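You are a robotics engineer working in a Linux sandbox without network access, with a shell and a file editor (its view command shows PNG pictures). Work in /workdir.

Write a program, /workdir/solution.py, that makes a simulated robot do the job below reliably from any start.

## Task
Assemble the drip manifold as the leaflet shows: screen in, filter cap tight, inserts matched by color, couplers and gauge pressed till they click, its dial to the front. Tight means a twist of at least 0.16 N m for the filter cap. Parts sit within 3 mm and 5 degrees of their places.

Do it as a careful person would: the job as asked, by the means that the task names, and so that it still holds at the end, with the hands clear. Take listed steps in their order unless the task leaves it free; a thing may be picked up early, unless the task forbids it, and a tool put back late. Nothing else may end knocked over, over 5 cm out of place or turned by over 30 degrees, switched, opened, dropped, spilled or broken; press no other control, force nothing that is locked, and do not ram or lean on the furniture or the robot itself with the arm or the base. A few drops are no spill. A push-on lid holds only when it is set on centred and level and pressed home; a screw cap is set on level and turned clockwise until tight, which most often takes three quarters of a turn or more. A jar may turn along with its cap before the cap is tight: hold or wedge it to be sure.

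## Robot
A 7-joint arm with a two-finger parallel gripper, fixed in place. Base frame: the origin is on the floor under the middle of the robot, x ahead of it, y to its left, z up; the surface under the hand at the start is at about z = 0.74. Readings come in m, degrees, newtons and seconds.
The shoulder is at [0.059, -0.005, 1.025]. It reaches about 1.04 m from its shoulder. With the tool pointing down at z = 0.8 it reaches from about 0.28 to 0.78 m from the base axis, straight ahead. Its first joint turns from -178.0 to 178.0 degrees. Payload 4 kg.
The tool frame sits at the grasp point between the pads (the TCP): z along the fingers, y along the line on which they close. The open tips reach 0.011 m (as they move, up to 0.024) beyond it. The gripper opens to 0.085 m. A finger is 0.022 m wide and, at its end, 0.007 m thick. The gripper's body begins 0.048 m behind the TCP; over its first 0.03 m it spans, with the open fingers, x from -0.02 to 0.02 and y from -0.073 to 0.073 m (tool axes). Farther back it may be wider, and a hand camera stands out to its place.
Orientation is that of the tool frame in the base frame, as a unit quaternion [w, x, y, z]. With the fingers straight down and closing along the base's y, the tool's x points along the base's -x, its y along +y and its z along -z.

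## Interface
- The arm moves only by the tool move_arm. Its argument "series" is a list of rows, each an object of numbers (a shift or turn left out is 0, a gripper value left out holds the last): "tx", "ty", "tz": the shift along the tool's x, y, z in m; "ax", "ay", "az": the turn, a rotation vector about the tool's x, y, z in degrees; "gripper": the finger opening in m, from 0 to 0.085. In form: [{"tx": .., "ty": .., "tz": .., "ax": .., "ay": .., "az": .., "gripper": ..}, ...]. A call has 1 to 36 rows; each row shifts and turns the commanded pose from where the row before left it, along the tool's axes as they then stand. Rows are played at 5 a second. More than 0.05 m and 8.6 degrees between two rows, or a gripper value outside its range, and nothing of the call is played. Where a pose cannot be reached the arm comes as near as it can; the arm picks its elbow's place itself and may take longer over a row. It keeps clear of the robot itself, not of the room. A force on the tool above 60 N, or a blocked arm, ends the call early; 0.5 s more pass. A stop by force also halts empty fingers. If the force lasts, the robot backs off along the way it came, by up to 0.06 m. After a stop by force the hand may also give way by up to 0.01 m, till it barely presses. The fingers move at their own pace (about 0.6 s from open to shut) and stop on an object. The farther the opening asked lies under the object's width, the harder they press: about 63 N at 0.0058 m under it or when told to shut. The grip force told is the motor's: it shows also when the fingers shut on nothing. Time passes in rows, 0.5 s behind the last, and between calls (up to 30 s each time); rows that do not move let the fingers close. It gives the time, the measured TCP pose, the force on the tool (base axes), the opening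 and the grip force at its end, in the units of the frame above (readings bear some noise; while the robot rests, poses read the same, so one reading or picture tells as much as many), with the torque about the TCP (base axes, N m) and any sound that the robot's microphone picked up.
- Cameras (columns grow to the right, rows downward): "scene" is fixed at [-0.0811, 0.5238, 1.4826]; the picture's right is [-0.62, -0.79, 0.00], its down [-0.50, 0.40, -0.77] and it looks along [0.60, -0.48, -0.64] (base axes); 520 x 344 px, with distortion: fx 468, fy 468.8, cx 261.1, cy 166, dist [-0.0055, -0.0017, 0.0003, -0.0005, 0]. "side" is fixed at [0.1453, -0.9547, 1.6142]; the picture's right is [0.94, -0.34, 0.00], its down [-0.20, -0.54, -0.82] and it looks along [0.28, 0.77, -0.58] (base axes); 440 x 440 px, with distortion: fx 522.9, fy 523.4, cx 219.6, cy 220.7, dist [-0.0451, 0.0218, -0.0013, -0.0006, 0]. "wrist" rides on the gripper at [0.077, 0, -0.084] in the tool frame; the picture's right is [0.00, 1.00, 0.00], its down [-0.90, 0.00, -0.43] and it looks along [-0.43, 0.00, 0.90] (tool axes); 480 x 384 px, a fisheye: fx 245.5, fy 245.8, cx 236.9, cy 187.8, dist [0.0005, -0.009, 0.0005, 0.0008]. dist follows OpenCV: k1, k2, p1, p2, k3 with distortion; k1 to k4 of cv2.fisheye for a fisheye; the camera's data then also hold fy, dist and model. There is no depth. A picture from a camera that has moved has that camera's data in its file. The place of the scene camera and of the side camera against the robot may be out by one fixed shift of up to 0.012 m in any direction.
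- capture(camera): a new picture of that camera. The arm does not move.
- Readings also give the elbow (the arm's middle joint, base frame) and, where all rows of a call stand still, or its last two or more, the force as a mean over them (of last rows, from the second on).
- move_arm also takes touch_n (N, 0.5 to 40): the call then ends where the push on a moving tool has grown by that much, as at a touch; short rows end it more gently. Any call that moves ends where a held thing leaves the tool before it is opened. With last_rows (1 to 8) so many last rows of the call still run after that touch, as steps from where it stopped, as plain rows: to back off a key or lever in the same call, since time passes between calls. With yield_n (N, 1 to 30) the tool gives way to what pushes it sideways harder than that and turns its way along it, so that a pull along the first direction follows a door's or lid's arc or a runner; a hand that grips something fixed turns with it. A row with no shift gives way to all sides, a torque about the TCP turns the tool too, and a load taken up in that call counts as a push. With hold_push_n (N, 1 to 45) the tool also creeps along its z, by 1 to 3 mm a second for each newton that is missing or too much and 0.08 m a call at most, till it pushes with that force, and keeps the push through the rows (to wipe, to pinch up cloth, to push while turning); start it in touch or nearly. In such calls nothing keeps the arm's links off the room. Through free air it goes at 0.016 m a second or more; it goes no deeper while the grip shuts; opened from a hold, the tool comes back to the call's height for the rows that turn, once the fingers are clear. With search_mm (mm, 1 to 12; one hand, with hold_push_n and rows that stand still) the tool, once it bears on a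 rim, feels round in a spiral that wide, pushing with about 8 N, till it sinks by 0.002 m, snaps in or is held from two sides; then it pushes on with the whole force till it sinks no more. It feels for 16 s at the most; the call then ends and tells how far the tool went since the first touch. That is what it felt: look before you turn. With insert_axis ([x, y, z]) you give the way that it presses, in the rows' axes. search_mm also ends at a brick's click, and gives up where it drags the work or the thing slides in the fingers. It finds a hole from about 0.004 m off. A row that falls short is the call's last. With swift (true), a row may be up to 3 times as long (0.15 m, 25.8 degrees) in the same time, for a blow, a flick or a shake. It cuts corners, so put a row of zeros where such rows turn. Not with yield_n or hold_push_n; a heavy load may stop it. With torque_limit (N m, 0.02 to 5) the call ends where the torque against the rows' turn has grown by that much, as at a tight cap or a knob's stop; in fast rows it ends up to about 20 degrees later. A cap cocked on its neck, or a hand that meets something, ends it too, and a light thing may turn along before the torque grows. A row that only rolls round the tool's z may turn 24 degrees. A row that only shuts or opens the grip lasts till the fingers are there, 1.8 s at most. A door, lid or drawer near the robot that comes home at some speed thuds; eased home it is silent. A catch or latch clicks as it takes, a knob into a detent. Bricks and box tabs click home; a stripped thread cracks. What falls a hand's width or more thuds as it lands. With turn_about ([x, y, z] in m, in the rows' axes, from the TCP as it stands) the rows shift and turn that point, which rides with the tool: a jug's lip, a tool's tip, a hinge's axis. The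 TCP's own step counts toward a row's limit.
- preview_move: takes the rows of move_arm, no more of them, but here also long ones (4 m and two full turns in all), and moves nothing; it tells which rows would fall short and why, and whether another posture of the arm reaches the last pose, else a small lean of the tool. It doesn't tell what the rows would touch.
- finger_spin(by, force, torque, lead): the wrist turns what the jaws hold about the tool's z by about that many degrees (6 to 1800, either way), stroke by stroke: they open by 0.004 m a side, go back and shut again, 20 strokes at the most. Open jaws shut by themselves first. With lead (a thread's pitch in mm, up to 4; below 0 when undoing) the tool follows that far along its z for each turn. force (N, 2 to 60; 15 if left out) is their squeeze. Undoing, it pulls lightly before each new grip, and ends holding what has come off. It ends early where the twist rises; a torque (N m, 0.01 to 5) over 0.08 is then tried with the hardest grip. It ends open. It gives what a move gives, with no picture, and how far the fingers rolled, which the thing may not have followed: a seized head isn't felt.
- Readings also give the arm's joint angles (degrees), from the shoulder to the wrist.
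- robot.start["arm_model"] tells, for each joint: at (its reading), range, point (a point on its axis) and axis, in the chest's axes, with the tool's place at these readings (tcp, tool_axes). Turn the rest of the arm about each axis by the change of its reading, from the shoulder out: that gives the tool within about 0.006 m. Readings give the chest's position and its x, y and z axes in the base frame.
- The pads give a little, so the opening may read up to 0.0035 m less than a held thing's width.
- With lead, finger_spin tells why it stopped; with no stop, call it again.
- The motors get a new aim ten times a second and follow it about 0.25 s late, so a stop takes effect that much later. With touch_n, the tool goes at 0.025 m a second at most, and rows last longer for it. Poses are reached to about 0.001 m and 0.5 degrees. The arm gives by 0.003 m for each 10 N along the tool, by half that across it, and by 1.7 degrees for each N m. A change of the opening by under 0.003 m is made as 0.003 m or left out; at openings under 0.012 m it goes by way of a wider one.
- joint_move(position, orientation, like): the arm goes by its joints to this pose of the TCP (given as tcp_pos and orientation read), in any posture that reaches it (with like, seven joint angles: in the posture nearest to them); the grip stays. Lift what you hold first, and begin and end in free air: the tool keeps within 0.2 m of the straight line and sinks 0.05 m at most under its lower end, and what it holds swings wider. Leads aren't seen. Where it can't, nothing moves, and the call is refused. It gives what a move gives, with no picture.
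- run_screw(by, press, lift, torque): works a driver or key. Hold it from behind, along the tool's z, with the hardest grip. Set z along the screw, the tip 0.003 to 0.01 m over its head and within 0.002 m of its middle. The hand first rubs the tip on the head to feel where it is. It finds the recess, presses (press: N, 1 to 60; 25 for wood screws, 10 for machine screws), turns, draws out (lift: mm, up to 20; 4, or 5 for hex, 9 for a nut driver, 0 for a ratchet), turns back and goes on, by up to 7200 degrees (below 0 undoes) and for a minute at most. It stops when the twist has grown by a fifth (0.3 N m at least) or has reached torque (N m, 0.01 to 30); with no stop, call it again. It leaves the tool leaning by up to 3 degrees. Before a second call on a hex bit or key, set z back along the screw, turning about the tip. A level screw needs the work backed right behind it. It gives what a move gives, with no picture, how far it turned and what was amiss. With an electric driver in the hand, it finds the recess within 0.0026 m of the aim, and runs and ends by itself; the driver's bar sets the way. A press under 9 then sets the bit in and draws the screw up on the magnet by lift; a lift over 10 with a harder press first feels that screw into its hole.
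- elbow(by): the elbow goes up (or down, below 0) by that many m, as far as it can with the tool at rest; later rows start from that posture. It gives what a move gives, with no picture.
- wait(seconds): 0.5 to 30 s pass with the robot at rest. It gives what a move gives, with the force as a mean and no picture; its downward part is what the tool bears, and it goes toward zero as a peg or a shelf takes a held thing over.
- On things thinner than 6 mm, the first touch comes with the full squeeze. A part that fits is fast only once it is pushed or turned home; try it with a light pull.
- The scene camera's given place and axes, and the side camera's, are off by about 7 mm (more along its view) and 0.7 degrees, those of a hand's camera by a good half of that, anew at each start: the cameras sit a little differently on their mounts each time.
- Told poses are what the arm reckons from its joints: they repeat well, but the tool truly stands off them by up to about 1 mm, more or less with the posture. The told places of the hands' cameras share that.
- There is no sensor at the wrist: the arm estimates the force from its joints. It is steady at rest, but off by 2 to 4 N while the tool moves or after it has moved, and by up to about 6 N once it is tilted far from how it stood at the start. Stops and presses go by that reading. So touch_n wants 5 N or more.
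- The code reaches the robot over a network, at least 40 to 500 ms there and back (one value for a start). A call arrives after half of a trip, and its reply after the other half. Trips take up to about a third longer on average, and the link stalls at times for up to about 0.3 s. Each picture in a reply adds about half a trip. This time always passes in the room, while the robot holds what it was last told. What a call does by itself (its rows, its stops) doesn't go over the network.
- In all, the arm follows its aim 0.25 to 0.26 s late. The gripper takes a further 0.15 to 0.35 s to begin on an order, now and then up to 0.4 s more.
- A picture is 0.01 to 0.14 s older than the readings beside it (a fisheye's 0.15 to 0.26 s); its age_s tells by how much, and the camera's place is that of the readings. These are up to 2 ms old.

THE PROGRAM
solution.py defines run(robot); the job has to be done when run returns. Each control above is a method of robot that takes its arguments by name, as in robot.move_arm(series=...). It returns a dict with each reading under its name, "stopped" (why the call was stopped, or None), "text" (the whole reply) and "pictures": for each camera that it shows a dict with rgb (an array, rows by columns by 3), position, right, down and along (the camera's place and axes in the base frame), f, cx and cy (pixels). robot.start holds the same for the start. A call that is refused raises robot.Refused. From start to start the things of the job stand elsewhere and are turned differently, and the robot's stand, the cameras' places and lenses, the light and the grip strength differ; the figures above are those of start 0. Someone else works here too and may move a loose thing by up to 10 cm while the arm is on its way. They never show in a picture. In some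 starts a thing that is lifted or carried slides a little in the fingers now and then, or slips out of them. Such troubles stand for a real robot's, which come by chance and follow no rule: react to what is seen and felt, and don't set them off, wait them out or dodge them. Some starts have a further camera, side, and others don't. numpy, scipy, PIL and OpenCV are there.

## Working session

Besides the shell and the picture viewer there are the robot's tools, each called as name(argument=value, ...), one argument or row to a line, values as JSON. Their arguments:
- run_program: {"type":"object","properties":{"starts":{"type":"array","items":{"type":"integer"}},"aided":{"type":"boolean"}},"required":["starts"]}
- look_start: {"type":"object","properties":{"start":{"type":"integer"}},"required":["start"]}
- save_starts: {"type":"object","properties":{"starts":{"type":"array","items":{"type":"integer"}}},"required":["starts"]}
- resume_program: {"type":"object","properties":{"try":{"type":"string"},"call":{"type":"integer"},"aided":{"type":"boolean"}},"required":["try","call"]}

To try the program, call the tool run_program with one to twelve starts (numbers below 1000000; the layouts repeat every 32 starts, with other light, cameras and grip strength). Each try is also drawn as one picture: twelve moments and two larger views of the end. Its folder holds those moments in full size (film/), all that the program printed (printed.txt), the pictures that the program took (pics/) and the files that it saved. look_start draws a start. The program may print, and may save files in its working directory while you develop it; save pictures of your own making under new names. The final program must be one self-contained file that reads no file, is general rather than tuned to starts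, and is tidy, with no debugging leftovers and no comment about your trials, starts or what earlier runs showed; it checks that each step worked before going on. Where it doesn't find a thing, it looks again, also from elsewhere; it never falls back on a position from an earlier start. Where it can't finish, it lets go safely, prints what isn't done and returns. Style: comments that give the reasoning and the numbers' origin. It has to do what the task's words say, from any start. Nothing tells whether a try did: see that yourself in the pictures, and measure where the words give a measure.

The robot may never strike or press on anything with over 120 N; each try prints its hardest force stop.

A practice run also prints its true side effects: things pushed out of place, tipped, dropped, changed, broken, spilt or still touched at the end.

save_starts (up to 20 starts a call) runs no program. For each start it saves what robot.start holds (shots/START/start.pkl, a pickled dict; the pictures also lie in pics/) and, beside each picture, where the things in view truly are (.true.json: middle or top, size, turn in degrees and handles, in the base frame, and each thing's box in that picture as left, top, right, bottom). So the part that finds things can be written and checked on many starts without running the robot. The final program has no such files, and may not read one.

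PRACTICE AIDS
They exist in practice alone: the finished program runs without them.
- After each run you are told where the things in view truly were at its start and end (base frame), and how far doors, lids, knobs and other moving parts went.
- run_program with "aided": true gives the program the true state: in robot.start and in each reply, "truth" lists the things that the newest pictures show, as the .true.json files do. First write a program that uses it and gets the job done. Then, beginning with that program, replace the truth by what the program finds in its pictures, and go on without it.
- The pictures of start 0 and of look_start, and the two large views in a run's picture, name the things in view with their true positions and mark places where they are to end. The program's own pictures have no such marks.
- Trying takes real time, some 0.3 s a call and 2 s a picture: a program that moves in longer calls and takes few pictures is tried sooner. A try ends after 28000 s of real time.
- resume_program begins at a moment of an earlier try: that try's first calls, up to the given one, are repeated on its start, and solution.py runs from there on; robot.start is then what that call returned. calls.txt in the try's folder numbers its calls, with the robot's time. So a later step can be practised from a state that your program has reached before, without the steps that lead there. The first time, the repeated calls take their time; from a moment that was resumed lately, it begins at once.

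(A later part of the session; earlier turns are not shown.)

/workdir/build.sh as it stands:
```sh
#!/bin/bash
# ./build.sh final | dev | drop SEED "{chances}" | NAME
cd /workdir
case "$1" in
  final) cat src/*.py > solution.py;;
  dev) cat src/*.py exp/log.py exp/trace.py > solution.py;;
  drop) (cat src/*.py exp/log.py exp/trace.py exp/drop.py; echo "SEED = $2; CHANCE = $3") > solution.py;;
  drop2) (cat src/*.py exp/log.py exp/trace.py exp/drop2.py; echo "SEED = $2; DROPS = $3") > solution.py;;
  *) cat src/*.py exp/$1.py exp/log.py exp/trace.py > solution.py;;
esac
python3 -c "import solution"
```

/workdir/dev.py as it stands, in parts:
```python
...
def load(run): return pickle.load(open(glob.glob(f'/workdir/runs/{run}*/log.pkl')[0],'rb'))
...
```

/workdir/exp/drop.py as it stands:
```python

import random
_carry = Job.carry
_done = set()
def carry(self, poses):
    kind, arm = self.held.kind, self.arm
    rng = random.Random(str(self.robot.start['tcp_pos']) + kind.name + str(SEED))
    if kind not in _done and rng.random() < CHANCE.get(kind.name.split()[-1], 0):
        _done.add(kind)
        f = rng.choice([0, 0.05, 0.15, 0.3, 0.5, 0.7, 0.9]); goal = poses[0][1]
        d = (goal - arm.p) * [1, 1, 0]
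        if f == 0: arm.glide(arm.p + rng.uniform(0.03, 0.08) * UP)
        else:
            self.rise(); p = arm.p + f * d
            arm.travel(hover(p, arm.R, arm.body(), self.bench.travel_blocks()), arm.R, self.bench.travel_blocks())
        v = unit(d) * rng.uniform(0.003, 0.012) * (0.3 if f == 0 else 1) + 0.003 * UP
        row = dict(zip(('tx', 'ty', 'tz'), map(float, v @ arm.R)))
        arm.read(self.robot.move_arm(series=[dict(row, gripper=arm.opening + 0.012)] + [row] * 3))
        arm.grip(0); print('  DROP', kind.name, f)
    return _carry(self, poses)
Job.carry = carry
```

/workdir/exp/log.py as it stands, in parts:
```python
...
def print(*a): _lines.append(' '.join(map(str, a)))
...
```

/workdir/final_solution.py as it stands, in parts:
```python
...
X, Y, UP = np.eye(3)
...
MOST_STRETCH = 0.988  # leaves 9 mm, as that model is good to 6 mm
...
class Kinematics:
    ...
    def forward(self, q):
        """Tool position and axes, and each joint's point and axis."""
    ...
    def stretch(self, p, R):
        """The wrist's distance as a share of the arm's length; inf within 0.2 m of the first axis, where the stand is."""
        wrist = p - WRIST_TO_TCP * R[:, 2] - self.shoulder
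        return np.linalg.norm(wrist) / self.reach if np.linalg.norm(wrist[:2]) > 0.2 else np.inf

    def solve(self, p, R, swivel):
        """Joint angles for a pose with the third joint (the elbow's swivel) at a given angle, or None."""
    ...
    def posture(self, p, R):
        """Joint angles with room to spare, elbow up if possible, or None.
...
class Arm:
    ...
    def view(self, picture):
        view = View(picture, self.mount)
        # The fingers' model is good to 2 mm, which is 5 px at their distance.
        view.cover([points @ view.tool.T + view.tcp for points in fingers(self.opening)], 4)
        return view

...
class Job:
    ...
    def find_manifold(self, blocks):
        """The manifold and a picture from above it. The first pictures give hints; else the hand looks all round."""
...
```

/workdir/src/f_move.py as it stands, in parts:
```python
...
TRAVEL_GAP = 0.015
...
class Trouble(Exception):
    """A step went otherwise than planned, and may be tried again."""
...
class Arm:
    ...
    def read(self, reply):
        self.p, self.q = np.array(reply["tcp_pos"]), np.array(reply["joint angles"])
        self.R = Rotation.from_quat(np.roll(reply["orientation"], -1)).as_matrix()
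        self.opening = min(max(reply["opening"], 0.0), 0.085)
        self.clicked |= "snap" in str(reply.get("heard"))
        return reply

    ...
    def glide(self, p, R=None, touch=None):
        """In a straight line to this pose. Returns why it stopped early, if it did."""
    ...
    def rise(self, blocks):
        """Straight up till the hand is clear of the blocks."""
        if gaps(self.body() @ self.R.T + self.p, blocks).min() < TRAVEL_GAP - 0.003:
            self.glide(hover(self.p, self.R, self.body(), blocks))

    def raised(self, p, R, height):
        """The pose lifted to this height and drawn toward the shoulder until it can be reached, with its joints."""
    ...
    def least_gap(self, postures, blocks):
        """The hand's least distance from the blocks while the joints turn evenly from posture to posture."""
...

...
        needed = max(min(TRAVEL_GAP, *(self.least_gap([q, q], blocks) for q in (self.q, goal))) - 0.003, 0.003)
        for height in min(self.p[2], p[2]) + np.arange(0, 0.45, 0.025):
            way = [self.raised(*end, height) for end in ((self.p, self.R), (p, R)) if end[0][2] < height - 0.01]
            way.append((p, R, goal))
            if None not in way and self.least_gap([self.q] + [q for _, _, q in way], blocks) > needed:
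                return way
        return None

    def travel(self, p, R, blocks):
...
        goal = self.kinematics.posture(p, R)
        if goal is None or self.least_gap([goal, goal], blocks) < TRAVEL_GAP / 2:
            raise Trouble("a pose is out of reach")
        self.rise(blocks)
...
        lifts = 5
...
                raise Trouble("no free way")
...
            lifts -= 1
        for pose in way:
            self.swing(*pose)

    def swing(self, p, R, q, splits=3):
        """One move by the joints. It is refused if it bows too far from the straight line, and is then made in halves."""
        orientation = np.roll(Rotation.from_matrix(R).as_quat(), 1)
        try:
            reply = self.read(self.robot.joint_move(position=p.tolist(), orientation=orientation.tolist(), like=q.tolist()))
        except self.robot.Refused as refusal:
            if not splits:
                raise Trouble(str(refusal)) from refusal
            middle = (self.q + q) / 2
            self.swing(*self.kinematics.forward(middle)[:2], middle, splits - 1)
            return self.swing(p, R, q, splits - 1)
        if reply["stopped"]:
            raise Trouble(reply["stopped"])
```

```bash
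cd /workdir && python - <<'E'
s=open('src/f_move.py').read()
a=s.index("    def travel(self, p, R, blocks):"); b=s.index("    def swing(self, p, R, q, splits=3):")
new='''    def free_way(self, p, R, goal, blocks):
        """The poses, with their joints, of the lowest way there that stays clear of the blocks, or None."""
        needed = max(min(TRAVEL_GAP, *(self.least_gap([q, q], blocks) for q in (self.q, goal))) - 0.003, 0.003)
        for height in min(self.p[2], p[2]) + np.arange(0, 0.45, 0.025):
            way = [self.raised(*end, height) for end in ((self.p, self.R), (p, R)) if end[0][2] < height - 0.01]
            way.append((p, R, goal))
            if None not in way and self.least_gap([self.q] + [q for _, _, q in way], blocks) > needed:
                return way
        return None

    def travel(self, p, R, blocks):
        """By the joints to a pose in free air."""
        goal = self.kinematics.posture(p, R)
        if goal is None or self.least_gap([goal, goal], blocks) < TRAVEL_GAP / 2:
            raise Trouble("a pose is out of reach")
        self.rise(blocks)
        # Where the elbow has far to swing, the hand dips on its way. It then sets out from up to 0.2 m higher.
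        lifts = 5
        while (way := self.free_way(p, R, goal, blocks)) is None:
            if not lifts or self.kinematics.stretch(self.p + 0.04 * UP, self.R) > MOST_STRETCH:
                raise Trouble("no free way")
            self.glide(self.p + 0.04 * UP)
            lifts -= 1
        for pose in way:
            self.swing(*pose)

'''
open('src/f_move.py','w').write(s[:a]+new+s[b:])
E
./build.sh final; ls shots | wc -l
for s in 126 145 170; do echo "== $s"; sed -n '/INJ/,$p' runs/038_start$s/trace.txt | cut -c1-190; done
```

```text
40
== 126
  INJ pressu 0.003 30
  a pose is out of reach
      port [-0.   0.4  0.3] agree 0.64
      port [-0.  -0.   0.1] agree 0.66
      port [-0.2  0.1 -0.1] agree 0.64
    [320] inspect none
    [320] find pressure gauge at [ 0.6867 -0.129   0.7812] (0, 266, 0, np.float64(0.74), 'vs truth [ 0.7 -0.   0.2] tilt 0 yaw -93.0')
    [326] confirm pressure gauge score 0.54 (agree 0.73) moved [-0.4  0.9 -0.3] vs truth [ 0.3  0.8 -0.1] tilt 0 yaw -93.0
    [330] confirm pressure gauge score 0.69 (agree 0.77) moved [-0.4  0.1 -0.7] vs truth [-0.2  0.9 -0.8] tilt 0 yaw -93.0
    [331] take t0 r-0 lean 0 open 0.0416 off [-0.7  0.   0.6] q [-12  57   0  58   0  65  10]
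    [335] look_in_hand fits [0.76 0.68 0.55] t0 r-0 vs truth [-1.   1.4 -1.3] tilt 0 yaw -90.0
      port [ 0.2 -0.2 -0.2] agree 0.62
    [337] lower short 12.1 xy [-0.5 -0.8] F [1.4, -0.4, -1.5]
    [339] push 10 N snap False moved [  2.3   1.5 -13.5] F [-7.2, -3.8, 7.5] -> [-6.4, -3.7, 3.3]
    [341] push 20 N snap False moved [ 0.2 -0.1 -0.3] F [-5.8, -4.1, 21.8] -> [-5.3, -3.4, 4.8]
   [347] move_arm ['heard: snap']
    [348] push 32 N snap True moved [-1.2 -0.8 -1.3] F [4.3, 0.2, 31.9] -> [1.0, 0.1, 3.3]
    [349] press_on_top True
      port [-0.2  0.1  0.1] agree 0.66
    [353] inspect score 0.71 over home -0.1 yaw 1.7 vs truth [-0.2  1.2 -0.7] tilt 0 yaw -88.0
pressure gauge fitted
== 145
  INJ pressu 0.003 30
  a pose is out of reach
      port [ 0.2 -0.   0. ] agree 0.67
      port [-0.   0.1 -0. ] agree 0.68
      port [ 0.3  0.  -0.3] agree 0.66
    [277] inspect none
    [277] find pressure gauge at [ 0.7191 -0.0163  0.7812] (0, 279, 0, np.float64(0.85), 'vs truth [ 0.1 -0.3  0.2] tilt 0 yaw -81.0')
    [282] confirm pressure gauge score 0.58 (agree 0.80) moved [ 0.3 -0.  -0.4] vs truth [ 0.4 -0.3 -0.2] tilt 0 yaw -81.0
    [286] confirm pressure gauge score 0.77 (agree 0.81) moved [-0.6  0.2 -0.2] vs truth [-0.2 -0.1 -0.4] tilt 0 yaw -81.0
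    [288] take t0 r-0 lean 0 open 0.0416 off [ 0.4  0.  -0.4] q [-1 61  1 51 -1 69 12]
    [292] look_in_hand fits [0.8  0.77 0.27] t0 r0 vs truth [-0.7 -0.1 -0.8] tilt 1 yaw -90.0
      port [ 0.3 -0.2 -0.1] agree 0.67
    [294] lower short -0.8 xy [-0.1  0.9] F [-1.6, 0.8, 4.5]
   [295] move_arm ['heard: snap']
    [296] push 20 N snap True moved [ 0.1 -0.5 -1.4] F [-0.4, 0.4, 20.4] -> [-0.9, 0.4, 3.7]
      port [ 0.2  0.3 -0. ] agree 0.69
    [302] inspect score 0.74 over home -0.1 yaw 0.1 vs truth [ 0.1 -0.1 -0.5] tilt 0 yaw -90.0
pressure gauge fitted
== 170
  INJ pressu 0.003 -30
    [313] confirm pressure gauge score 0.39 (agree 0.49) moved [-1.5 -0.4 -0. ] vs truth [-1.1 -0.2 -0.1] tilt 0 yaw -90.0
    [317] confirm pressure gauge score 0.54 (agree 0.55) moved [2.  0.2 0.1] vs truth [ 0.9 -0.  -0. ] tilt 0 yaw -90.0
    [320] take t30 r-0 lean 0 open 0.0421 off [0. 0. 0.] q [  6  40  36 107 -79  31  84]
  the pressure gauge has swung round in the fingers
    [330] lower short -6.3 xy [-0.1  0.6] F [-1.6, -0.3, -1.2]
    [332] set_down 
      port [-0.5  0.1  0.2] agree 0.64
      port [-0.5  0.3 -0. ] agree 0.66
      port [-0.3  0.2 -0.3] agree 0.62
    [344] inspect none
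    [354] find pressure gauge at [0.473  0.1353 0.7497] (1, 9, 0, np.float64(0.62), 'vs truth [-1.   0.3 -1.3] tilt 91 yaw 8.0')
    [359] confirm pressure gauge score 0.59 (agree 0.81) moved [-0.3 -0.4  0.2] vs truth [-1.3 -0.1 -1.1] tilt 91 yaw 8.0
    [363] confirm pressure gauge score 0.57 (agree 0.61) moved [-0.2 -0.   0.6] vs truth [-1.5 -0.1 -0.5] tilt 91 yaw 8.0
    [365] take t60 r-0 lean 30 open 0.0417 off [-0.2  0.   0.3] q [  48   69    0   77   41   85 -155]
   REFUSED joint_move it found no way there; nothing moved
    [373] look_in_hand fits [0.65 0.64 0.07] t30L r-0 vs truth [-1.   0.4 -0.4] tilt 2 yaw -89.0
      port [-0.1 -0.  -0.1] agree 0.68
    [375] lower short 0.4 xy [0.4 0.2] F [0.8, 1.6, 1.1]
      port [-0.5  0.2 -0.1] agree 0.65
    [381] inspect score 0.73 over home 1.1 yaw 0.5 vs truth [ 0.  -0.2 -0.7] tilt 0 yaw -90.0
    [387] confirm pressure gauge score 0.64 (agree 0.79) moved [-0.6 -0.1 -2.3] vs truth [-0.6 -0.2 -3. ] tilt 0 yaw -90.0
    [391] confirm pressure gauge score 0.60 (agree 0.70) moved [0.1 0.1 0.8] vs truth [-0.5 -0.2 -2.2] tilt 0 yaw -90.0
    [392] take t0 r0 lean 0 open 0.0417 off [-0.1  0.  -0.2] q [ 19  44   0  78   0  58 -18]
    [394] push 20 N snap False moved [ 0.3  0.  -0.3] F [1.4, -0.3, 20.2] -> [2.6, 0.0, 3.5]
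   [400] move_arm ['heard: snap']
    [401] push 32 N snap True moved [-0.2  0.3 -1.5] F [-1.3, 1.0, 33.8] -> [0.0, -1.1, 3.4]
    [402] press_on_top True
      port [-0.6  0.2  0. ] agree 0.65
    [406] inspect score 0.69 over home -0.1 yaw 4.4 vs truth [ 0.1  0.7 -0.9] tilt 0 yaw -86.0
    [412] confirm pressure gauge score 0.70 (agree 0.84) moved [-0.6 -0.  -2.3] vs truth [-0.5  0.7 -3.1] tilt 0 yaw -86.0
    [416] confirm pressure gauge score 0.67 (agree 0.76) moved [-0.1 -0.1  0.8] vs truth [-0.5  0.6 -2.3] tilt 0 yaw -86.0
    [417] take t0 r-0 lean 0 open 0.0417 off [0.6 0.  0.1] q [ 19  44   0  78  -1  58 -14]
   [418] move_arm ['heard: pop']
    [421] look_in_hand fits [0.68 0.71 0.49] t0 r-0 vs truth [-0.5 -0.  -2.4] tilt 3 yaw -90.0
      port [-3.   0.3 -0.1] agree 0.65
    [423] lower short -1.5 xy [-0.5  0.1] F [0.7, -2.3, 3.1]
    [425] push 20 N snap False moved [ 0.8  0.1 -0.1] F [1.7, -0.9, 20.1] -> [3.6, -0.7, 3.3]
   [431] move_arm ['heard: snap']
    [432] push 32 N snap True moved [-0.7 -0.1 -1.3] F [2.7, -1.1, 31.9] -> [0.8, 0.1, 3.5]
    [433] press_on_top True
      port [-3.5  0.6 -0.2] agree 0.64
    [437] inspect score 0.69 over home -0.0 yaw 0.6 vs truth [ 3.  -0.4 -0.8] tilt 0 yaw -89.0
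pressure gauge fitted
```

save_starts(
  starts=[6001,6002,6003,6004,6005,6006,6007,6008,6009,6010,6011,6012,6013,6014,6015,6016,6017,6018,6019,6020],
)

```text
shots/6001: start.pkl, pics/000_scene.true.json, pics/000_wrist.true.json, pics/000_side.true.json
shots/6002: start.pkl, pics/000_scene.true.json, pics/000_wrist.true.json, pics/000_side.true.json
shots/6003: start.pkl, pics/000_scene.true.json, pics/000_wrist.true.json, pics/000_side.true.json
shots/6004: start.pkl, pics/000_scene.true.json, pics/000_wrist.true.json, pics/000_side.true.json
shots/6005: start.pkl, pics/000_scene.true.json, pics/000_wrist.true.json, pics/000_side.true.json
shots/6006: start.pkl, pics/000_scene.true.json, pics/000_wrist.true.json, pics/000_side.true.json
shots/6007: start.pkl, pics/000_scene.true.json, pics/000_wrist.true.json, pics/000_side.true.json
shots/6008: start.pkl, pics/000_scene.true.json, pics/000_wrist.true.json, pics/000_side.true.json
shots/6009: start.pkl, pics/000_scene.true.json, pics/000_wrist.true.json, pics/000_side.true.json
shots/6010: start.pkl, pics/000_scene.true.json, pics/000_wrist.true.json, pics/000_side.true.json
shots/6011: start.pkl, pics/000_scene.true.json, pics/000_wrist.true.json, pics/000_side.true.json
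shots/6012: start.pkl, pics/000_scene.true.json, pics/000_wrist.true.json, pics/000_side.true.json
shots/6013: start.pkl, pics/000_scene.true.json, pics/000_wrist.true.json, pics/000_side.true.json
shots/6014: start.pkl, pics/000_scene.true.json, pics/000_wrist.true.json, pics/000_side.true.json
shots/6015: start.pkl, pics/000_scene.true.json, pics/000_wrist.true.json, pics/000_side.true.json
shots/6016: start.pkl, pics/000_scene.true.json, pics/000_wrist.true.json, pics/000_side.true.json
shots/6017: start.pkl, pics/000_scene.true.json, pics/000_wrist.true.json, pics/000_side.true.json
shots/6018: start.pkl, pics/000_scene.true.json, pics/000_wrist.true.json, pics/000_side.true.json
shots/6019: start.pkl, pics/000_scene.true.json, pics/000_wrist.true.json, pics/000_side.true.json
shots/6020: start.pkl, pics/000_scene.true.json, pics/000_wrist.true.json, pics/000_side.true.json
```

save_starts(
  starts=[6021,6022,6023,6024,6025,6026,6027,6028,6029,6030,6031,6032,6033,6034,6035,6036,6037,6038,6039,6040],
)

```text
shots/6021: start.pkl, pics/000_scene.true.json, pics/000_wrist.true.json, pics/000_side.true.json
shots/6022: start.pkl, pics/000_scene.true.json, pics/000_wrist.true.json, pics/000_side.true.json
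shots/6023: start.pkl, pics/000_scene.true.json, pics/000_wrist.true.json, pics/000_side.true.json
shots/6024: start.pkl, pics/000_scene.true.json, pics/000_wrist.true.json, pics/000_side.true.json
shots/6025: start.pkl, pics/000_scene.true.json, pics/000_wrist.true.json, pics/000_side.true.json
shots/6026: start.pkl, pics/000_scene.true.json, pics/000_wrist.true.json, pics/000_side.true.json
shots/6027: start.pkl, pics/000_scene.true.json, pics/000_wrist.true.json, pics/000_side.true.json
shots/6028: start.pkl, pics/000_scene.true.json, pics/000_wrist.true.json, pics/000_side.true.json
shots/6029: start.pkl, pics/000_scene.true.json, pics/000_wrist.true.json, pics/000_side.true.json
shots/6030: start.pkl, pics/000_scene.true.json, pics/000_wrist.true.json, pics/000_side.true.json
shots/6031: start.pkl, pics/000_scene.true.json, pics/000_wrist.true.json, pics/000_side.true.json
shots/6032: start.pkl, pics/000_scene.true.json, pics/000_wrist.true.json, pics/000_side.true.json
shots/6033: start.pkl, pics/000_scene.true.json, pics/000_wrist.true.json, pics/000_side.true.json
shots/6034: start.pkl, pics/000_scene.true.json, pics/000_wrist.true.json, pics/000_side.true.json
shots/6035: start.pkl, pics/000_scene.true.json, pics/000_wrist.true.json, pics/000_side.true.json
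shots/6036: start.pkl, pics/000_scene.true.json, pics/000_wrist.true.json, pics/000_side.true.json
shots/6037: start.pkl, pics/000_scene.true.json, pics/000_wrist.true.json, pics/000_side.true.json
shots/6038: start.pkl, pics/000_scene.true.json, pics/000_wrist.true.json, pics/000_side.true.json
shots/6039: start.pkl, pics/000_scene.true.json, pics/000_wrist.true.json, pics/000_side.true.json
shots/6040: start.pkl, pics/000_scene.true.json, pics/000_wrist.true.json, pics/000_side.true.json
```

save_starts(
  starts=[6041,6042,6043,6044,6045,6046,6047,6048,6049,6050,6051,6052,6053,6054,6055,6056,6057,6058,6059,6060],
)

```text
shots/6041: start.pkl, pics/000_scene.true.json, pics/000_wrist.true.json, pics/000_side.true.json
shots/6042: start.pkl, pics/000_scene.true.json, pics/000_wrist.true.json, pics/000_side.true.json
shots/6043: start.pkl, pics/000_scene.true.json, pics/000_wrist.true.json, pics/000_side.true.json
shots/6044: start.pkl, pics/000_scene.true.json, pics/000_wrist.true.json, pics/000_side.true.json
shots/6045: start.pkl, pics/000_scene.true.json, pics/000_wrist.true.json, pics/000_side.true.json
shots/6046: start.pkl, pics/000_scene.true.json, pics/000_wrist.true.json, pics/000_side.true.json
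shots/6047: start.pkl, pics/000_scene.true.json, pics/000_wrist.true.json, pics/000_side.true.json
shots/6048: start.pkl, pics/000_scene.true.json, pics/000_wrist.true.json, pics/000_side.true.json
shots/6049: start.pkl, pics/000_scene.true.json, pics/000_wrist.true.json, pics/000_side.true.json
shots/6050: start.pkl, pics/000_scene.true.json, pics/000_wrist.true.json, pics/000_side.true.json
shots/6051: start.pkl, pics/000_scene.true.json, pics/000_wrist.true.json, pics/000_side.true.json
shots/6052: start.pkl, pics/000_scene.true.json, pics/000_wrist.true.json, pics/000_side.true.json
shots/6053: start.pkl, pics/000_scene.true.json, pics/000_wrist.true.json, pics/000_side.true.json
shots/6054: start.pkl, pics/000_scene.true.json, pics/000_wrist.true.json, pics/000_side.true.json
shots/6055: start.pkl, pics/000_scene.true.json, pics/000_wrist.true.json, pics/000_side.true.json
shots/6056: start.pkl, pics/000_scene.true.json, pics/000_wrist.true.json, pics/000_side.true.json
shots/6057: start.pkl, pics/000_scene.true.json, pics/000_wrist.true.json, pics/000_side.true.json
shots/6058: start.pkl, pics/000_scene.true.json, pics/000_wrist.true.json, pics/000_side.true.json
shots/6059: start.pkl, pics/000_scene.true.json, pics/000_wrist.true.json, pics/000_side.true.json
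shots/6060: start.pkl, pics/000_scene.true.json, pics/000_wrist.true.json, pics/000_side.true.json
```

```bash
cd /workdir && cat > t_first.py <<'E'
# first move from every saved start posture, with a kinematic stand-in for the robot
import glob,pickle,sys,json,numpy as np
from multiprocessing import Pool
def job(args):
    path,src=args; ns={}; exec(src,ns); S=pickle.load(open(path,'rb')); k=int(path.split('/')[-2])
    class Robot:
        start=S
        class Refused(Exception): pass
    class Done(Exception): pass
    j=ns['Job'](Robot()); a=j.arm; log=[]
    def glide(p,R=None,touch=None):
        q=a.q.copy(); K=a.kinematics; R=a.R if R is None else R
        for _ in range(60):
            here,tool,points,axes=K.forward(q); e=np.r_[p-here,0.3*ns['rotvec'](R@tool.T)]
            if np.linalg.norm(e)<2e-4: break
            J=np.vstack([np.cross(axes,here-points).T,0.3*axes.T]); q=np.clip(q+np.clip(np.degrees(J.T@np.linalg.solve(J@J.T+1e-4*np.eye(6),e)),-10,10),*K.range.T)
        log.append('up%.0f'%(1000*(p[2]-a.p[2]))+('!' if np.linalg.norm(e)>.002 else '')); a.q,a.p=q,np.array(p)
    def swing(p,R,q,splits=3): log.append('sw%.2f'%p[2]); a.p,a.R,a.q=p,R,q
    def look(): raise Done
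    a.glide,a.swing,a.look,a.grip=glide,swing,look,lambda o:None
    first=[a.view(p) if c=='wrist' else ns['View'](p) for c,p in S['pictures'].items()]
    hints=[g.p for g in (ns['rough_manifold'](v,.74) for v in first) if g]
    try: j.find_manifold([ns['layer'](1.02)])
    except Done: r='ok'
    except Exception as e: r='FAIL '+str(e)
    return k,r,log,len(hints),len(first),S['tcp_pos'],S['joint angles'],[h[:2].round(2).tolist() for h in hints]
if __name__=='__main__':
    for name in sys.argv[1:]:
        src=open(name).read()
        with Pool(4) as P: out=sorted(P.map(job,[(f,src) for f in glob.glob('shots/*/start.pkl')]))
        print(name,len(out),'failed',[o[0] for o in out if o[1]!='ok'],'no hint',[o[0] for o in out if not o[3]])
        for o in out:
            if o[1]!='ok' or sum(l.startswith('up') for l in o[2])>1 or any('!' in l for l in o[2]) or o[0]==100: print('  ',o[:3],o[5:7])
    P=np.array([o[5] for o in out]); Q=np.array([o[6] for o in out]); print(P.min(0),P.max(0),Q.min(0),Q.max(0))
    print([o[0::7] for o in out if o[3]>1 and np.ptp(np.array(o[7]),axis=0).max()>.06])
E
OMP_NUM_THREADS=1 timeout 550 python t_first.py final_solution.py solution.py
```

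```text
final_solution.py 100 failed [100, 5034, 5496, 6027, 6032] no hint []
   (100, 'FAIL the manifold was not found', []) ([0.4599, 0.0093, 1.0475], [-47.2, 45.4, -96.9, 89.8, 45.3, 94.9, 132.5])
   (5034, 'FAIL the manifold was not found', []) ([0.4595, 0.0187, 1.0496], [-45.8, 45.0, -96.6, 89.4, 44.9, 95.0, 131.6])
   (5496, 'FAIL the manifold was not found', []) ([0.4599, 0.0169, 1.0617], [-46.3, 42.7, -95.2, 87.7, 42.9, 95.1, 134.1])
   (6027, 'FAIL the manifold was not found', ['up40']) ([0.4759, -0.0312, 1.01], [46.7, 38.4, 88.2, 94.9, -38.5, 85.0, -135.0])
   (6032, 'FAIL the manifold was not found', []) ([0.5059, -0.0338, 1.0469], [-46.2, 48.5, -92.7, 81.0, 49.1, 97.9, 141.2])
solution.py 100 failed [] no hint []
   (100, 'ok', ['up40', 'sw1.16', 'sw1.16', 'sw1.06']) ([0.4599, 0.0093, 1.0475], [-47.2, 45.4, -96.9, 89.8, 45.3, 94.9, 132.5])
   (6027, 'ok', ['up40', 'up40', 'sw1.11', 'sw1.11', 'sw1.06']) ([0.4759, -0.0312, 1.01], [46.7, 38.4, 88.2, 94.9, -38.5, 85.0, -135.0])
[-0.0097 -0.4597  0.9961] [0.5395 0.3943 1.1051] [ -83.8  -50.2  -96.9   69.6  -38.5   67.1 -162.6] [132.7  48.5  97.9  97.1  49.1  99.1 154.5]
[]
```

```bash
cd /workdir && ./build.sh final && cp solution.py final_solution.py && awk 'length>130' solution.py | wc -l; python - <<'E'
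import glob,pickle,numpy as np
rows=[(int(f.split('/')[-2]),pickle.load(open(f,'rb'))) for f in glob.glob('shots/*/start.pkl')]
rows=[(k,S['tcp_pos'],S['joint angles']) for k,S in rows if k>=100]
for name,key in (('q1',lambda r:-abs(r[2][0])),('q3',lambda r:-abs(r[2][2])),('y',lambda r:-abs(r[1][1])),('z',lambda r:r[1][2])):
    print(name)
    for r in sorted(rows,key=key)[:4]: print('  ',r)
E
```

```text
0
q1
   (6043, [0.4853, 0.015, 1.0718], [132.7, -42.9, 85.2, 84.6, 43.1, 97.2, 137.5])
   (6056, [0.456, -0.0581, 1.0503], [119.7, -47.8, 77.2, 92.3, 46.8, 97.9, 139.9])
   (6022, [-0.0097, -0.4597, 1.054], [-83.8, 22.1, 22.7, 78.6, -8.4, 81.0, -73.6])
   (6013, [0.2878, 0.3562, 1.0978], [60.8, 15.1, 5.0, 79.3, -1.3, 85.8, 124.0])
q3
   (6030, [0.4354, -0.0479, 1.1038], [51.8, 30.6, 97.9, 87.8, -30.5, 95.9, -136.1])
   (100, [0.4599, 0.0093, 1.0475], [-47.2, 45.4, -96.9, 89.8, 45.3, 94.9, 132.5])
   (5034, [0.4595, 0.0187, 1.0496], [-45.8, 45.0, -96.6, 89.4, 44.9, 95.0, 131.6])
   (5496, [0.4599, 0.0169, 1.0617], [-46.3, 42.7, -95.2, 87.7, 42.9, 95.1, 134.1])
y
   (6022, [-0.0097, -0.4597, 1.054], [-83.8, 22.1, 22.7, 78.6, -8.4, 81.0, -73.6])
   (6054, [0.2191, -0.4042, 1.0843], [-53.6, 17.1, 21.2, 79.8, -6.1, 84.3, -105.1])
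   (6014, [0.2976, 0.3943, 0.9999], [58.0, 22.9, -1.1, 86.3, 0.4, 70.8, 120.9])
   (6018, [0.2573, 0.381, 1.061], [60.2, 16.7, -3.1, 83.9, 0.9, 79.4, 116.6])
z
   (6031, [0.4968, -0.2186, 0.9961], [-5.3, 28.8, 34.6, 81.8, -16.5, 74.5, -139.0])
   (6058, [0.4529, 0.2064, 0.9971], [4.1, 24.7, -34.6, 89.0, 14.6, 70.7, 139.0])
   (5298, [0.4428, -0.2751, 0.998], [-22.7, 24.7, 20.0, 85.0, -8.6, 71.8, -136.4])
   (6007, [0.3443, 0.2852, 0.9984], [39.1, 15.9, -7.5, 97.1, 2.2, 67.1, 132.8])
```

run_program(
  starts=[5034,5496,6027,6032,6043,6056,6022,6030,6054,6014,6031,6013],
)

```text
start 5034: the program ran to its end; ended at 816 s after 353 calls; force stops 0; side effects: none; picture: runs/043_start5034/film.png
truly, at the start (base frame, m): filter screen middle [0.453, 0.309, 0.775], turned -94.0 degrees; red flow insert middle [0.593, -0.132, 0.761], turned -90.0 degrees; green flow insert middle [0.501, -0.132, 0.761], turned -90.0 degrees; blue flow insert middle [0.547, -0.132, 0.761], turned -90.0 degrees; filter cap middle [0.643, 0.4, 0.762], turned -85.0 degrees; pressure gauge middle [0.645, -0.132, 0.781], turned -90.0 degrees; hose coupler middle [0.515, -0.212, 0.768], turned -98.0 degrees; hose coupler middle [0.718, -0.127, 0.768], turned -85.0 degrees; hose coupler middle [0.698, -0.208, 0.756], turned 16.0 degrees; drip manifold middle [0.59, 0.14, 0.779], turned -90.0 degrees; parts holder middle [0.573, -0.132, 0.751], turned -90.0 degrees
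truly, at the end (base frame, m): filter screen middle [0.591, 0.265, 0.807], turned -109.0 degrees; red flow insert middle [0.59, 0.11, 0.816], turned -59.0 degrees; green flow insert middle [0.59, 0.045, 0.816], turned -75.0 degrees; blue flow insert middle [0.591, -0.02, 0.816], turned -75.0 degrees; filter cap middle [0.59, 0.265, 0.826], turned -81.0 degrees; pressure gauge middle [0.59, 0.185, 0.828], turned -89.0 degrees; hose coupler middle [0.59, 0.11, 0.826], turned -53.0 degrees; hose coupler middle [0.59, -0.02, 0.826], turned -115.0 degrees; hose coupler middle [0.59, 0.045, 0.826], turned 179.0 degrees; drip manifold middle [0.59, 0.14, 0.779], turned -90.0 degrees; leaflet middle [0.906, 0.047, 0.873], turned -105.0 degrees; parts holder middle [0.572, -0.132, 0.751], turned -90.0 degrees
filter screen fitted
filter cap fitted
red insert fitted
green insert fitted
blue insert fitted
hose coupler fitted
hose coupler fitted
hose coupler fitted
pressure gauge fitted

start 5496: the program ran to its end; ended at 686 s after 333 calls; force stops 0; side effects: none; picture: runs/043_start5496/film.png
truly, at the start (base frame, m): filter screen middle [0.492, 0.268, 0.775], turned -93.0 degrees; red flow insert middle [0.638, -0.192, 0.761], turned -84.0 degrees; green flow insert middle [0.546, -0.201, 0.761], turned -84.0 degrees; blue flow insert middle [0.592, -0.196, 0.761], turned -84.0 degrees; filter cap middle [0.624, 0.416, 0.762], turned -89.0 degrees; pressure gauge middle [0.689, -0.187, 0.781], turned -84.0 degrees; hose coupler middle [0.47, -0.244, 0.768], turned -80.0 degrees; hose coupler middle [0.597, -0.305, 0.756], turned 153.0 degrees; hose coupler middle [0.707, -0.286, 0.768], turned -99.0 degrees; drip manifold middle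 [0.59, 0.09, 0.779], turned -90.0 degrees; parts holder middle [0.618, -0.194, 0.751], turned -84.0 degrees
truly, at the end (base frame, m): filter screen middle [0.59, 0.215, 0.807], turned -108.0 degrees; red flow insert middle [0.589, 0.06, 0.816], turned -71.0 degrees; green flow insert middle [0.589, -0.005, 0.816], turned -55.0 degrees; blue flow insert middle [0.589, -0.07, 0.816], turned -85.0 degrees; filter cap middle [0.59, 0.215, 0.826], turned -101.0 degrees; pressure gauge middle [0.589, 0.135, 0.828], turned -90.0 degrees; hose coupler middle [0.589, 0.06, 0.826], turned -50.0 degrees; hose coupler middle [0.589, -0.005, 0.826], turned 179.0 degrees; hose coupler middle [0.588, -0.07, 0.826], turned -144.0 degrees; drip manifold middle [0.589, 0.09, 0.779], turned -90.0 degrees; leaflet middle [0.87, -0.069, 0.873], turned -98.0 degrees; parts holder middle [0.617, -0.194, 0.751], turned -84.0 degrees
filter screen fitted
filter cap fitted
red insert fitted
green insert fitted
blue insert fitted
hose coupler fitted
hose coupler fitted
hose coupler fitted
pressure gauge fitted

start 6027: the program ran to its end; ended at 761 s after 373 calls; force stops 0; side effects: none; picture: runs/043_start6027/film.png
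truly, at the start (base frame, m): filter screen middle [0.5, 0.384, 0.775], turned -80.0 degrees; red flow insert middle [0.655, -0.074, 0.761], turned -88.0 degrees; green flow insert middle [0.563, -0.077, 0.761], turned -88.0 degrees; blue flow insert middle [0.609, -0.076, 0.761], turned -88.0 degrees; filter cap middle [0.617, 0.517, 0.762], turned -11.0 degrees; pressure gauge middle [0.707, -0.073, 0.781], turned -88.0 degrees; hose coupler middle [0.517, -0.166, 0.756], turned 19.0 degrees; hose coupler middle [0.595, -0.163, 0.768], turned -103.0 degrees; hose coupler middle [0.771, -0.127, 0.768], turned -117.0 degrees; parts holder middle [0.635, -0.075, 0.751], turned -88.0 degrees; drip manifold middle [0.59, 0.19, 0.779], turned -90.0 degrees
truly, at the end (base frame, m): filter screen middle [0.589, 0.315, 0.807], turned -96.0 degrees; red flow insert middle [0.59, 0.16, 0.816], turned -74.0 degrees; green flow insert middle [0.59, 0.095, 0.816], turned -60.0 degrees; blue flow insert middle [0.59, 0.03, 0.816], turned -74.0 degrees; filter cap middle [0.59, 0.315, 0.826], turned -24.0 degrees; pressure gauge middle [0.59, 0.235, 0.828], turned -91.0 degrees; hose coupler middle [0.59, 0.16, 0.826], turned -46.0 degrees; hose coupler middle [0.59, 0.095, 0.826], turned -28.0 degrees; hose coupler middle [0.59, 0.03, 0.826], turned -78.0 degrees; drip manifold middle [0.59, 0.19, 0.779], turned -90.0 degrees; leaflet middle [0.926, 0.141, 0.873], turned -86.0 degrees; parts holder middle [0.635, -0.075, 0.751], turned -88.0 degrees
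filter screen fitted
filter cap fitted
red insert fitted
green insert fitted
blue insert fitted
hose coupler fitted
hose coupler fitted
  the hose coupler is not where it was
hose coupler fitted
pressure gauge fitted

start 6032: the program ran to its end; ended at 639 s after 281 calls; force stops 0; side effects: none; picture: runs/043_start6032/film.png
truly, at the start (base frame, m): filter screen middle [0.419, 0.362, 0.775], turned -66.0 degrees; red flow insert middle [0.586, -0.116, 0.761], turned -86.0 degrees; green flow insert middle [0.494, -0.122, 0.761], turned -86.0 degrees; blue flow insert middle [0.54, -0.119, 0.761], turned -86.0 degrees; filter cap middle [0.59, 0.415, 0.762], turned 180.0 degrees; pressure gauge middle [0.638, -0.113, 0.781], turned -86.0 degrees; hose coupler middle [0.395, -0.187, 0.768], turned -56.0 degrees; hose coupler middle [0.498, -0.267, 0.768], turned -57.0 degrees; hose coupler middle [0.669, -0.21, 0.768], turned -62.0 degrees; parts holder middle [0.566, -0.117, 0.751], turned -86.0 degrees; drip manifold middle [0.54, 0.14, 0.779], turned -90.0 degrees; leaflet middle [0.834, -0.014, 0.873], turned -93.0 degrees
truly, at the end (base frame, m): filter screen middle [0.54, 0.265, 0.807], turned -79.0 degrees; red flow insert middle [0.54, 0.11, 0.816], turned -56.0 degrees; green flow insert middle [0.54, 0.045, 0.816], turned -72.0 degrees; blue flow insert middle [0.54, -0.02, 0.816], turned -72.0 degrees; filter cap middle [0.54, 0.265, 0.826], turned 169.0 degrees; pressure gauge middle [0.54, 0.185, 0.828], turned -91.0 degrees; hose coupler middle [0.54, 0.11, 0.826], turned -13.0 degrees; hose coupler middle [0.54, 0.045, 0.826], turned 32.0 degrees; hose coupler middle [0.54, -0.02, 0.826], turned -93.0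 degrees; drip manifold middle [0.54, 0.14, 0.779], turned -90.0 degrees; parts holder middle [0.565, -0.117, 0.751], turned -87.0 degrees; leaflet middle [0.834, -0.014, 0.873], turned -93.0 degrees
filter screen fitted
filter cap fitted
red insert fitted
green insert fitted
blue insert fitted
hose coupler fitted
hose coupler fitted
hose coupler fitted
pressure gauge fitted

start 6043: the program ran to its end; ended at 731 s after 351 calls; force stops 0; side effects: none; picture: runs/043_start6043/film.png
truly, at the start (base frame, m): filter screen middle [0.473, 0.526, 0.775], turned 151.0 degrees; red flow insert middle [0.556, -0.021, 0.761], turned -84.0 degrees; green flow insert middle [0.464, -0.031, 0.761], turned -84.0 degrees; blue flow insert middle [0.51, -0.026, 0.761], turned -84.0 degrees; filter cap middle [0.549, 0.56, 0.762], turned -92.0 degrees; pressure gauge middle [0.607, -0.015, 0.781], turned -84.0 degrees; hose coupler middle [0.419, -0.136, 0.756], turned 107.0 degrees; hose coupler middle [0.554, -0.185, 0.756], turned 133.0 degrees; hose coupler middle [0.658, -0.134, 0.756], turned -80.0 degrees; parts holder middle [0.536, -0.023, 0.751], turned -84.0 degrees; drip manifold middle [0.54, 0.24, 0.779], turned -90.0 degrees; leaflet middle [0.849, 0.115, 0.873], turned -80.0 degrees
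truly, at the end (base frame, m): filter screen middle [0.54, 0.366, 0.807], turned 136.0 degrees; red flow insert middle [0.54, 0.21, 0.816], turned -52.0 degrees; green flow insert middle [0.54, 0.145, 0.816], turned -68.0 degrees; blue flow insert middle [0.54, 0.08, 0.816], turned -68.0 degrees; filter cap middle [0.54, 0.365, 0.826], turned -103.0 degrees; pressure gauge middle [0.54, 0.285, 0.828], turned -90.0 degrees; hose coupler middle [0.54, 0.21, 0.826], turned 30.0 degrees; hose coupler middle [0.54, 0.145, 0.826], turned -179.0 degrees; hose coupler middle [0.54, 0.08, 0.826], turned -175.0 degrees; drip manifold middle [0.54, 0.24, 0.779], turned -90.0 degrees; leaflet middle [0.849, 0.115, 0.873], turned -80.0 degrees; parts holder middle [0.535, -0.023, 0.751], turned -84.0 degrees
filter screen fitted
filter cap fitted
red insert fitted
green insert fitted
blue insert fitted
hose coupler fitted
hose coupler fitted
hose coupler fitted
pressure gauge fitted

start 6056: the program ran to its end; ended at 1373 s after 510 calls; force stops 0; side effects: none; picture: runs/043_start6056/film.png
truly, at the start (base frame, m): filter screen middle [0.51, 0.468, 0.775], turned -114.0 degrees; red flow insert middle [0.642, -0.072, 0.761], turned -87.0 degrees; green flow insert middle [0.55, -0.077, 0.761], turned -87.0 degrees; blue flow insert middle [0.596, -0.074, 0.761], turned -87.0 degrees; filter cap middle [0.575, 0.518, 0.762], turned -73.0 degrees; pressure gauge middle [0.694, -0.069, 0.781], turned -87.0 degrees; hose coupler middle [0.466, -0.044, 0.768], turned -66.0 degrees; hose coupler middle [0.648, -0.202, 0.768], turned -59.0 degrees; hose coupler middle [0.683, -0.14, 0.756], turned -107.0 degrees; parts holder middle [0.622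, -0.073, 0.751], turned -87.0 degrees; drip manifold middle [0.59, 0.19, 0.779], turned -90.0 degrees
truly, at the end (base frame, m): filter screen middle [0.59, 0.315, 0.807], turned -130.0 degrees; red flow insert middle [0.591, 0.16, 0.816], turned -72.0 degrees; green flow insert middle [0.59, 0.094, 0.816], turned -56.0 degrees; blue flow insert middle [0.59, 0.029, 0.816], turned -72.0 degrees; filter cap middle [0.59, 0.314, 0.826], turned -87.0 degrees; pressure gauge middle [0.59, 0.234, 0.828], turned -90.0 degrees; hose coupler middle [0.59, 0.159, 0.826], turned -51.0 degrees; hose coupler middle [0.59, 0.094, 0.826], turned 18.0 degrees; hose coupler middle [0.591, 0.029, 0.826], turned -5.0 degrees; drip manifold middle [0.59, 0.189, 0.779], turned -90.0 degrees; leaflet middle [0.87, 0.093, 0.873], turned -94.0 degrees; parts holder middle [0.621, -0.073, 0.751], turned -87.0 degrees
filter screen fitted
  the hand met something on its way to the filter cap
filter cap fitted
red insert fitted
green insert fitted
blue insert fitted
hose coupler fitted
hose coupler fitted
  the hose coupler won't go into its port
hose coupler fitted
  the pressure gauge has swung round in the fingers
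pressure gauge fitted

start 6022: the program ran to its end; ended at 694 s after 334 calls; force stops 0; side effects: none; picture: runs/043_start6022/film.png
truly, at the start (base frame, m): filter screen middle [0.458, -0.226, 0.775], turned -106.0 degrees; red flow insert middle [0.24, -0.645, 0.761], turned -142.0 degrees; green flow insert middle [0.184, -0.572, 0.761], turned -142.0 degrees; blue flow insert middle [0.212, -0.609, 0.761], turned -142.0 degrees; filter cap middle [0.647, -0.272, 0.762], turned -135.0 degrees; pressure gauge middle [0.272, -0.686, 0.781], turned -142.0 degrees; hose coupler middle [0.133, -0.501, 0.768], turned -145.0 degrees; hose coupler middle [0.144, -0.684, 0.756], turned 133.0 degrees; hose coupler middle [0.259, -0.762, 0.768], turned -138.0 degrees; parts holder middle [0.228, -0.629, 0.751], turned -142.0 degrees
truly, at the end (base frame, m): filter screen middle [0.498, -0.336, 0.807], turned -107.0 degrees; red flow insert middle [0.389, -0.446, 0.816], turned -124.0 degrees; green flow insert middle [0.343, -0.492, 0.816], turned -128.0 degrees; blue flow insert middle [0.297, -0.537, 0.816], turned -128.0 degrees; filter cap middle [0.499, -0.336, 0.826], turned -133.0 degrees; pressure gauge middle [0.442, -0.393, 0.828], turned -132.0 degrees; hose coupler middle [0.389, -0.446, 0.826], turned -130.0 degrees; hose coupler middle [0.343, -0.491, 0.826], turned 135.0 degrees; hose coupler middle [0.297, -0.537, 0.826], turned -153.0 degrees; drip manifold middle [0.41, -0.424, 0.779], turned -135.0 degrees; leaflet middle [0.568, -0.673, 0.873], turned -139.0 degrees; parts holder middle [0.228, -0.629, 0.751], turned -142.0 degrees
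filter screen fitted
filter cap fitted
red insert fitted
green insert fitted
blue insert fitted
hose coupler fitted
hose coupler fitted
hose coupler fitted
pressure gauge fitted

start 6030: the program ran to its end; ended at 737 s after 324 calls; force stops 0; side effects: none; picture: runs/043_start6030/film.png
truly, at the start (base frame, m): filter screen middle [0.578, 0.444, 0.775], turned -42.0 degrees; red flow insert middle [0.55, -0.097, 0.761], turned -91.0 degrees; green flow insert middle [0.458, -0.096, 0.761], turned -91.0 degrees; blue flow insert middle [0.504, -0.096, 0.761], turned -91.0 degrees; filter cap middle [0.649, 0.487, 0.762], turned 87.0 degrees; pressure gauge middle [0.602, -0.098, 0.781], turned -91.0 degrees; hose coupler middle [0.577, -0.193, 0.768], turned -82.0 degrees; hose coupler middle [0.506, -0.208, 0.768], turned -67.0 degrees; hose coupler middle [0.652, -0.207, 0.756], turned 165.0 degrees; parts holder middle [0.53, -0.097, 0.751], turned -91.0 degrees; drip manifold middle [0.59, 0.19, 0.779], turned -90.0 degrees
truly, at the end (base frame, m): filter screen middle [0.59, 0.316, 0.807], turned -57.0 degrees; red flow insert middle [0.59, 0.16, 0.816], turned -61.0 degrees; green flow insert middle [0.59, 0.095, 0.816], turned -61.0 degrees; blue flow insert middle [0.59, 0.03, 0.816], turned -76.0 degrees; filter cap middle [0.59, 0.315, 0.826], turned 74.0 degrees; pressure gauge middle [0.59, 0.235, 0.828], turned -90.0 degrees; hose coupler middle [0.59, 0.095, 0.826], turned -7.0 degrees; hose coupler middle [0.59, 0.16, 0.826], turned -22.0 degrees; hose coupler middle [0.59, 0.03, 0.826], turned -156.0 degrees; drip manifold middle [0.59, 0.19, 0.779], turned -90.0 degrees; leaflet middle [0.897, 0.121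, 0.873], turned -100.0 degrees; parts holder middle [0.53, -0.097, 0.751], turned -91.0 degrees
filter screen fitted
filter cap fitted
red insert fitted
green insert fitted
blue insert fitted
hose coupler fitted
hose coupler fitted
hose coupler fitted
pressure gauge fitted

start 6054: the program ran to its end; ended at 829 s after 322 calls; force stops 0; side effects: none; picture: runs/043_start6054/film.png
truly, at the start (base frame, m): filter screen middle [0.458, -0.226, 0.775], turned -106.0 degrees; red flow insert middle [0.24, -0.645, 0.761], turned -142.0 degrees; green flow insert middle [0.184, -0.572, 0.761], turned -142.0 degrees; blue flow insert middle [0.212, -0.609, 0.761], turned -142.0 degrees; filter cap middle [0.647, -0.272, 0.762], turned -135.0 degrees; pressure gauge middle [0.272, -0.686, 0.781], turned -142.0 degrees; hose coupler middle [0.133, -0.501, 0.768], turned -145.0 degrees; hose coupler middle [0.144, -0.684, 0.756], turned 133.0 degrees; hose coupler middle [0.259, -0.762, 0.768], turned -138.0 degrees; drip manifold middle [0.41, -0.424, 0.779], turned -135.0 degrees; parts holder middle [0.228, -0.629, 0.751], turned -142.0 degrees
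truly, at the end (base frame, m): filter screen middle [0.498, -0.336, 0.807], turned -121.0 degrees; red flow insert middle [0.389, -0.446, 0.816], turned -131.0 degrees; green flow insert middle [0.343, -0.492, 0.816], turned -128.0 degrees; blue flow insert middle [0.297, -0.537, 0.816], turned -129.0 degrees; filter cap middle [0.498, -0.336, 0.826], turned -148.0 degrees; pressure gauge middle [0.442, -0.392, 0.828], turned -137.0 degrees; hose coupler middle [0.389, -0.445, 0.826], turned -132.0 degrees; hose coupler middle [0.343, -0.491, 0.826], turned 133.0 degrees; hose coupler middle [0.297, -0.537, 0.826], turned -64.0 degrees; drip manifold middle [0.41, -0.424, 0.779], turned -135.0 degrees; leaflet middle [0.568, -0.673, 0.873], turned -139.0 degrees; parts holder middle [0.227, -0.628, 0.751], turned -143.0 degrees
filter screen fitted
filter cap fitted
red insert fitted
green insert fitted
blue insert fitted
hose coupler fitted
hose coupler fitted
hose coupler fitted
pressure gauge fitted

start 6014: the program ran to its end; ended at 704 s after 339 calls; force stops 0; side effects: none; picture: runs/043_start6014/film.png
truly, at the start (base frame, m): filter screen middle [0.46, 0.343, 0.775], turned -65.0 degrees; red flow insert middle [0.634, -0.127, 0.761], turned -93.0 degrees; green flow insert middle [0.542, -0.121, 0.761], turned -93.0 degrees; blue flow insert middle [0.588, -0.124, 0.761], turned -93.0 degrees; filter cap middle [0.644, 0.411, 0.762], turned -98.0 degrees; pressure gauge middle [0.686, -0.13, 0.781], turned -93.0 degrees; hose coupler middle [0.455, -0.121, 0.756], turned -11.0 degrees; hose coupler middle [0.556, -0.214, 0.768], turned -56.0 degrees; hose coupler middle [0.725, -0.218, 0.756], turned -122.0 degrees
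truly, at the end (base frame, m): filter screen middle [0.59, 0.265, 0.807], turned -76.0 degrees; red flow insert middle [0.589, 0.11, 0.816], turned -64.0 degrees; green flow insert middle [0.589, 0.045, 0.816], turned -78.0 degrees; blue flow insert middle [0.588, -0.02, 0.816], turned -78.0 degrees; filter cap middle [0.589, 0.265, 0.826], turned -94.0 degrees; pressure gauge middle [0.589, 0.185, 0.828], turned -92.0 degrees; hose coupler middle [0.588, 0.11, 0.826], turned 30.0 degrees; hose coupler middle [0.588, 0.045, 0.826], turned 33.0 degrees; hose coupler middle [0.588, -0.02, 0.826], turned -169.0 degrees; drip manifold middle [0.589, 0.14, 0.779], turned -90.0 degrees; leaflet middle [0.893, 0.063, 0.873], turned -82.0 degrees; parts holder middle [0.614, -0.125, 0.751], turned -93.0 degrees
filter screen fitted
filter cap fitted
red insert fitted
green insert fitted
blue insert fitted
hose coupler fitted
hose coupler fitted
hose coupler fitted
pressure gauge fitted

start 6031: the program ran to its end; ended at 809 s after 373 calls; force stops 0; side effects: none; picture: runs/043_start6031/film.png
truly, at the start (base frame, m): filter screen middle [0.525, 0.397, 0.775], turned -18.0 degrees; red flow insert middle [0.705, -0.124, 0.761], turned -94.0 degrees; green flow insert middle [0.613, -0.117, 0.761], turned -94.0 degrees; blue flow insert middle [0.659, -0.121, 0.761], turned -94.0 degrees; filter cap middle [0.671, 0.412, 0.762], turned -86.0 degrees; pressure gauge middle [0.757, -0.128, 0.781], turned -94.0 degrees; hose coupler middle [0.587, -0.224, 0.768], turned -61.0 degrees; hose coupler middle [0.67, -0.233, 0.756], turned 24.0 degrees; hose coupler middle [0.738, -0.198, 0.768], turned -65.0 degrees; parts holder middle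 [0.685, -0.123, 0.751], turned -94.0 degrees
truly, at the end (base frame, m): filter screen middle [0.639, 0.266, 0.807], turned -34.0 degrees; red flow insert middle [0.64, 0.11, 0.816], turned -63.0 degrees; green flow insert middle [0.64, 0.045, 0.816], turned -78.0 degrees; blue flow insert middle [0.64, -0.019, 0.816], turned -80.0 degrees; filter cap middle [0.64, 0.265, 0.826], turned -80.0 degrees; pressure gauge middle [0.64, 0.185, 0.828], turned -91.0 degrees; hose coupler middle [0.64, 0.11, 0.826], turned -17.0 degrees; hose coupler middle [0.64, 0.045, 0.826], turned 180.0 degrees; hose coupler middle [0.64, -0.02, 0.826], turned -50.0 degrees; drip manifold middle [0.64, 0.14, 0.779], turned -90.0 degrees; leaflet middle [0.924, -0.003, 0.873], turned -83.0 degrees; parts holder middle [0.684, -0.123, 0.751], turned -94.0 degrees
filter screen fitted
filter cap fitted
red insert fitted
green insert fitted
blue insert fitted
hose coupler fitted
hose coupler fitted
hose coupler fitted
pressure gauge fitted

start 6013: the program ran to its end; ended at 695 s after 293 calls; force stops 0; side effects: none; picture: runs/043_start6013/film.png
truly, at the start (base frame, m): filter screen middle [0.464, 0.279, 0.775], turned -50.0 degrees; red flow insert middle [0.621, -0.147, 0.761], turned -89.0 degrees; green flow insert middle [0.529, -0.148, 0.761], turned -89.0 degrees; blue flow insert middle [0.575, -0.148, 0.761], turned -89.0 degrees; filter cap middle [0.64, 0.406, 0.762], turned 24.0 degrees; pressure gauge middle [0.673, -0.147, 0.781], turned -89.0 degrees; hose coupler middle [0.461, -0.126, 0.768], turned -81.0 degrees; hose coupler middle [0.594, -0.255, 0.768], turned -102.0 degrees; hose coupler middle [0.698, -0.228, 0.768],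 turned -70.0 degrees
truly, at the end (base frame, m): filter screen middle [0.59, 0.265, 0.807], turned -50.0 degrees; red flow insert middle [0.59, 0.11, 0.816], turned -59.0 degrees; green flow insert middle [0.59, 0.045, 0.816], turned -74.0 degrees; blue flow insert middle [0.59, -0.02, 0.816], turned -74.0 degrees; filter cap middle [0.59, 0.265, 0.826], turned 27.0 degrees; pressure gauge middle [0.59, 0.185, 0.828], turned -90.0 degrees; hose coupler middle [0.59, 0.11, 0.826], turned -54.0 degrees; hose coupler middle [0.59, 0.045, 0.826], turned -12.0 degrees; hose coupler middle [0.59, -0.02, 0.826], turned -99.0 degrees; drip manifold middle [0.59, 0.14, 0.779], turned -90.0 degrees; leaflet middle [0.881, 0.041, 0.873], turned -91.0 degrees; parts holder middle [0.601, -0.148, 0.751], turned -89.0 degrees
filter screen fitted
filter cap fitted
red insert fitted
green insert fitted
blue insert fitted
hose coupler fitted
hose coupler fitted
hose coupler fitted
pressure gauge fitted
```

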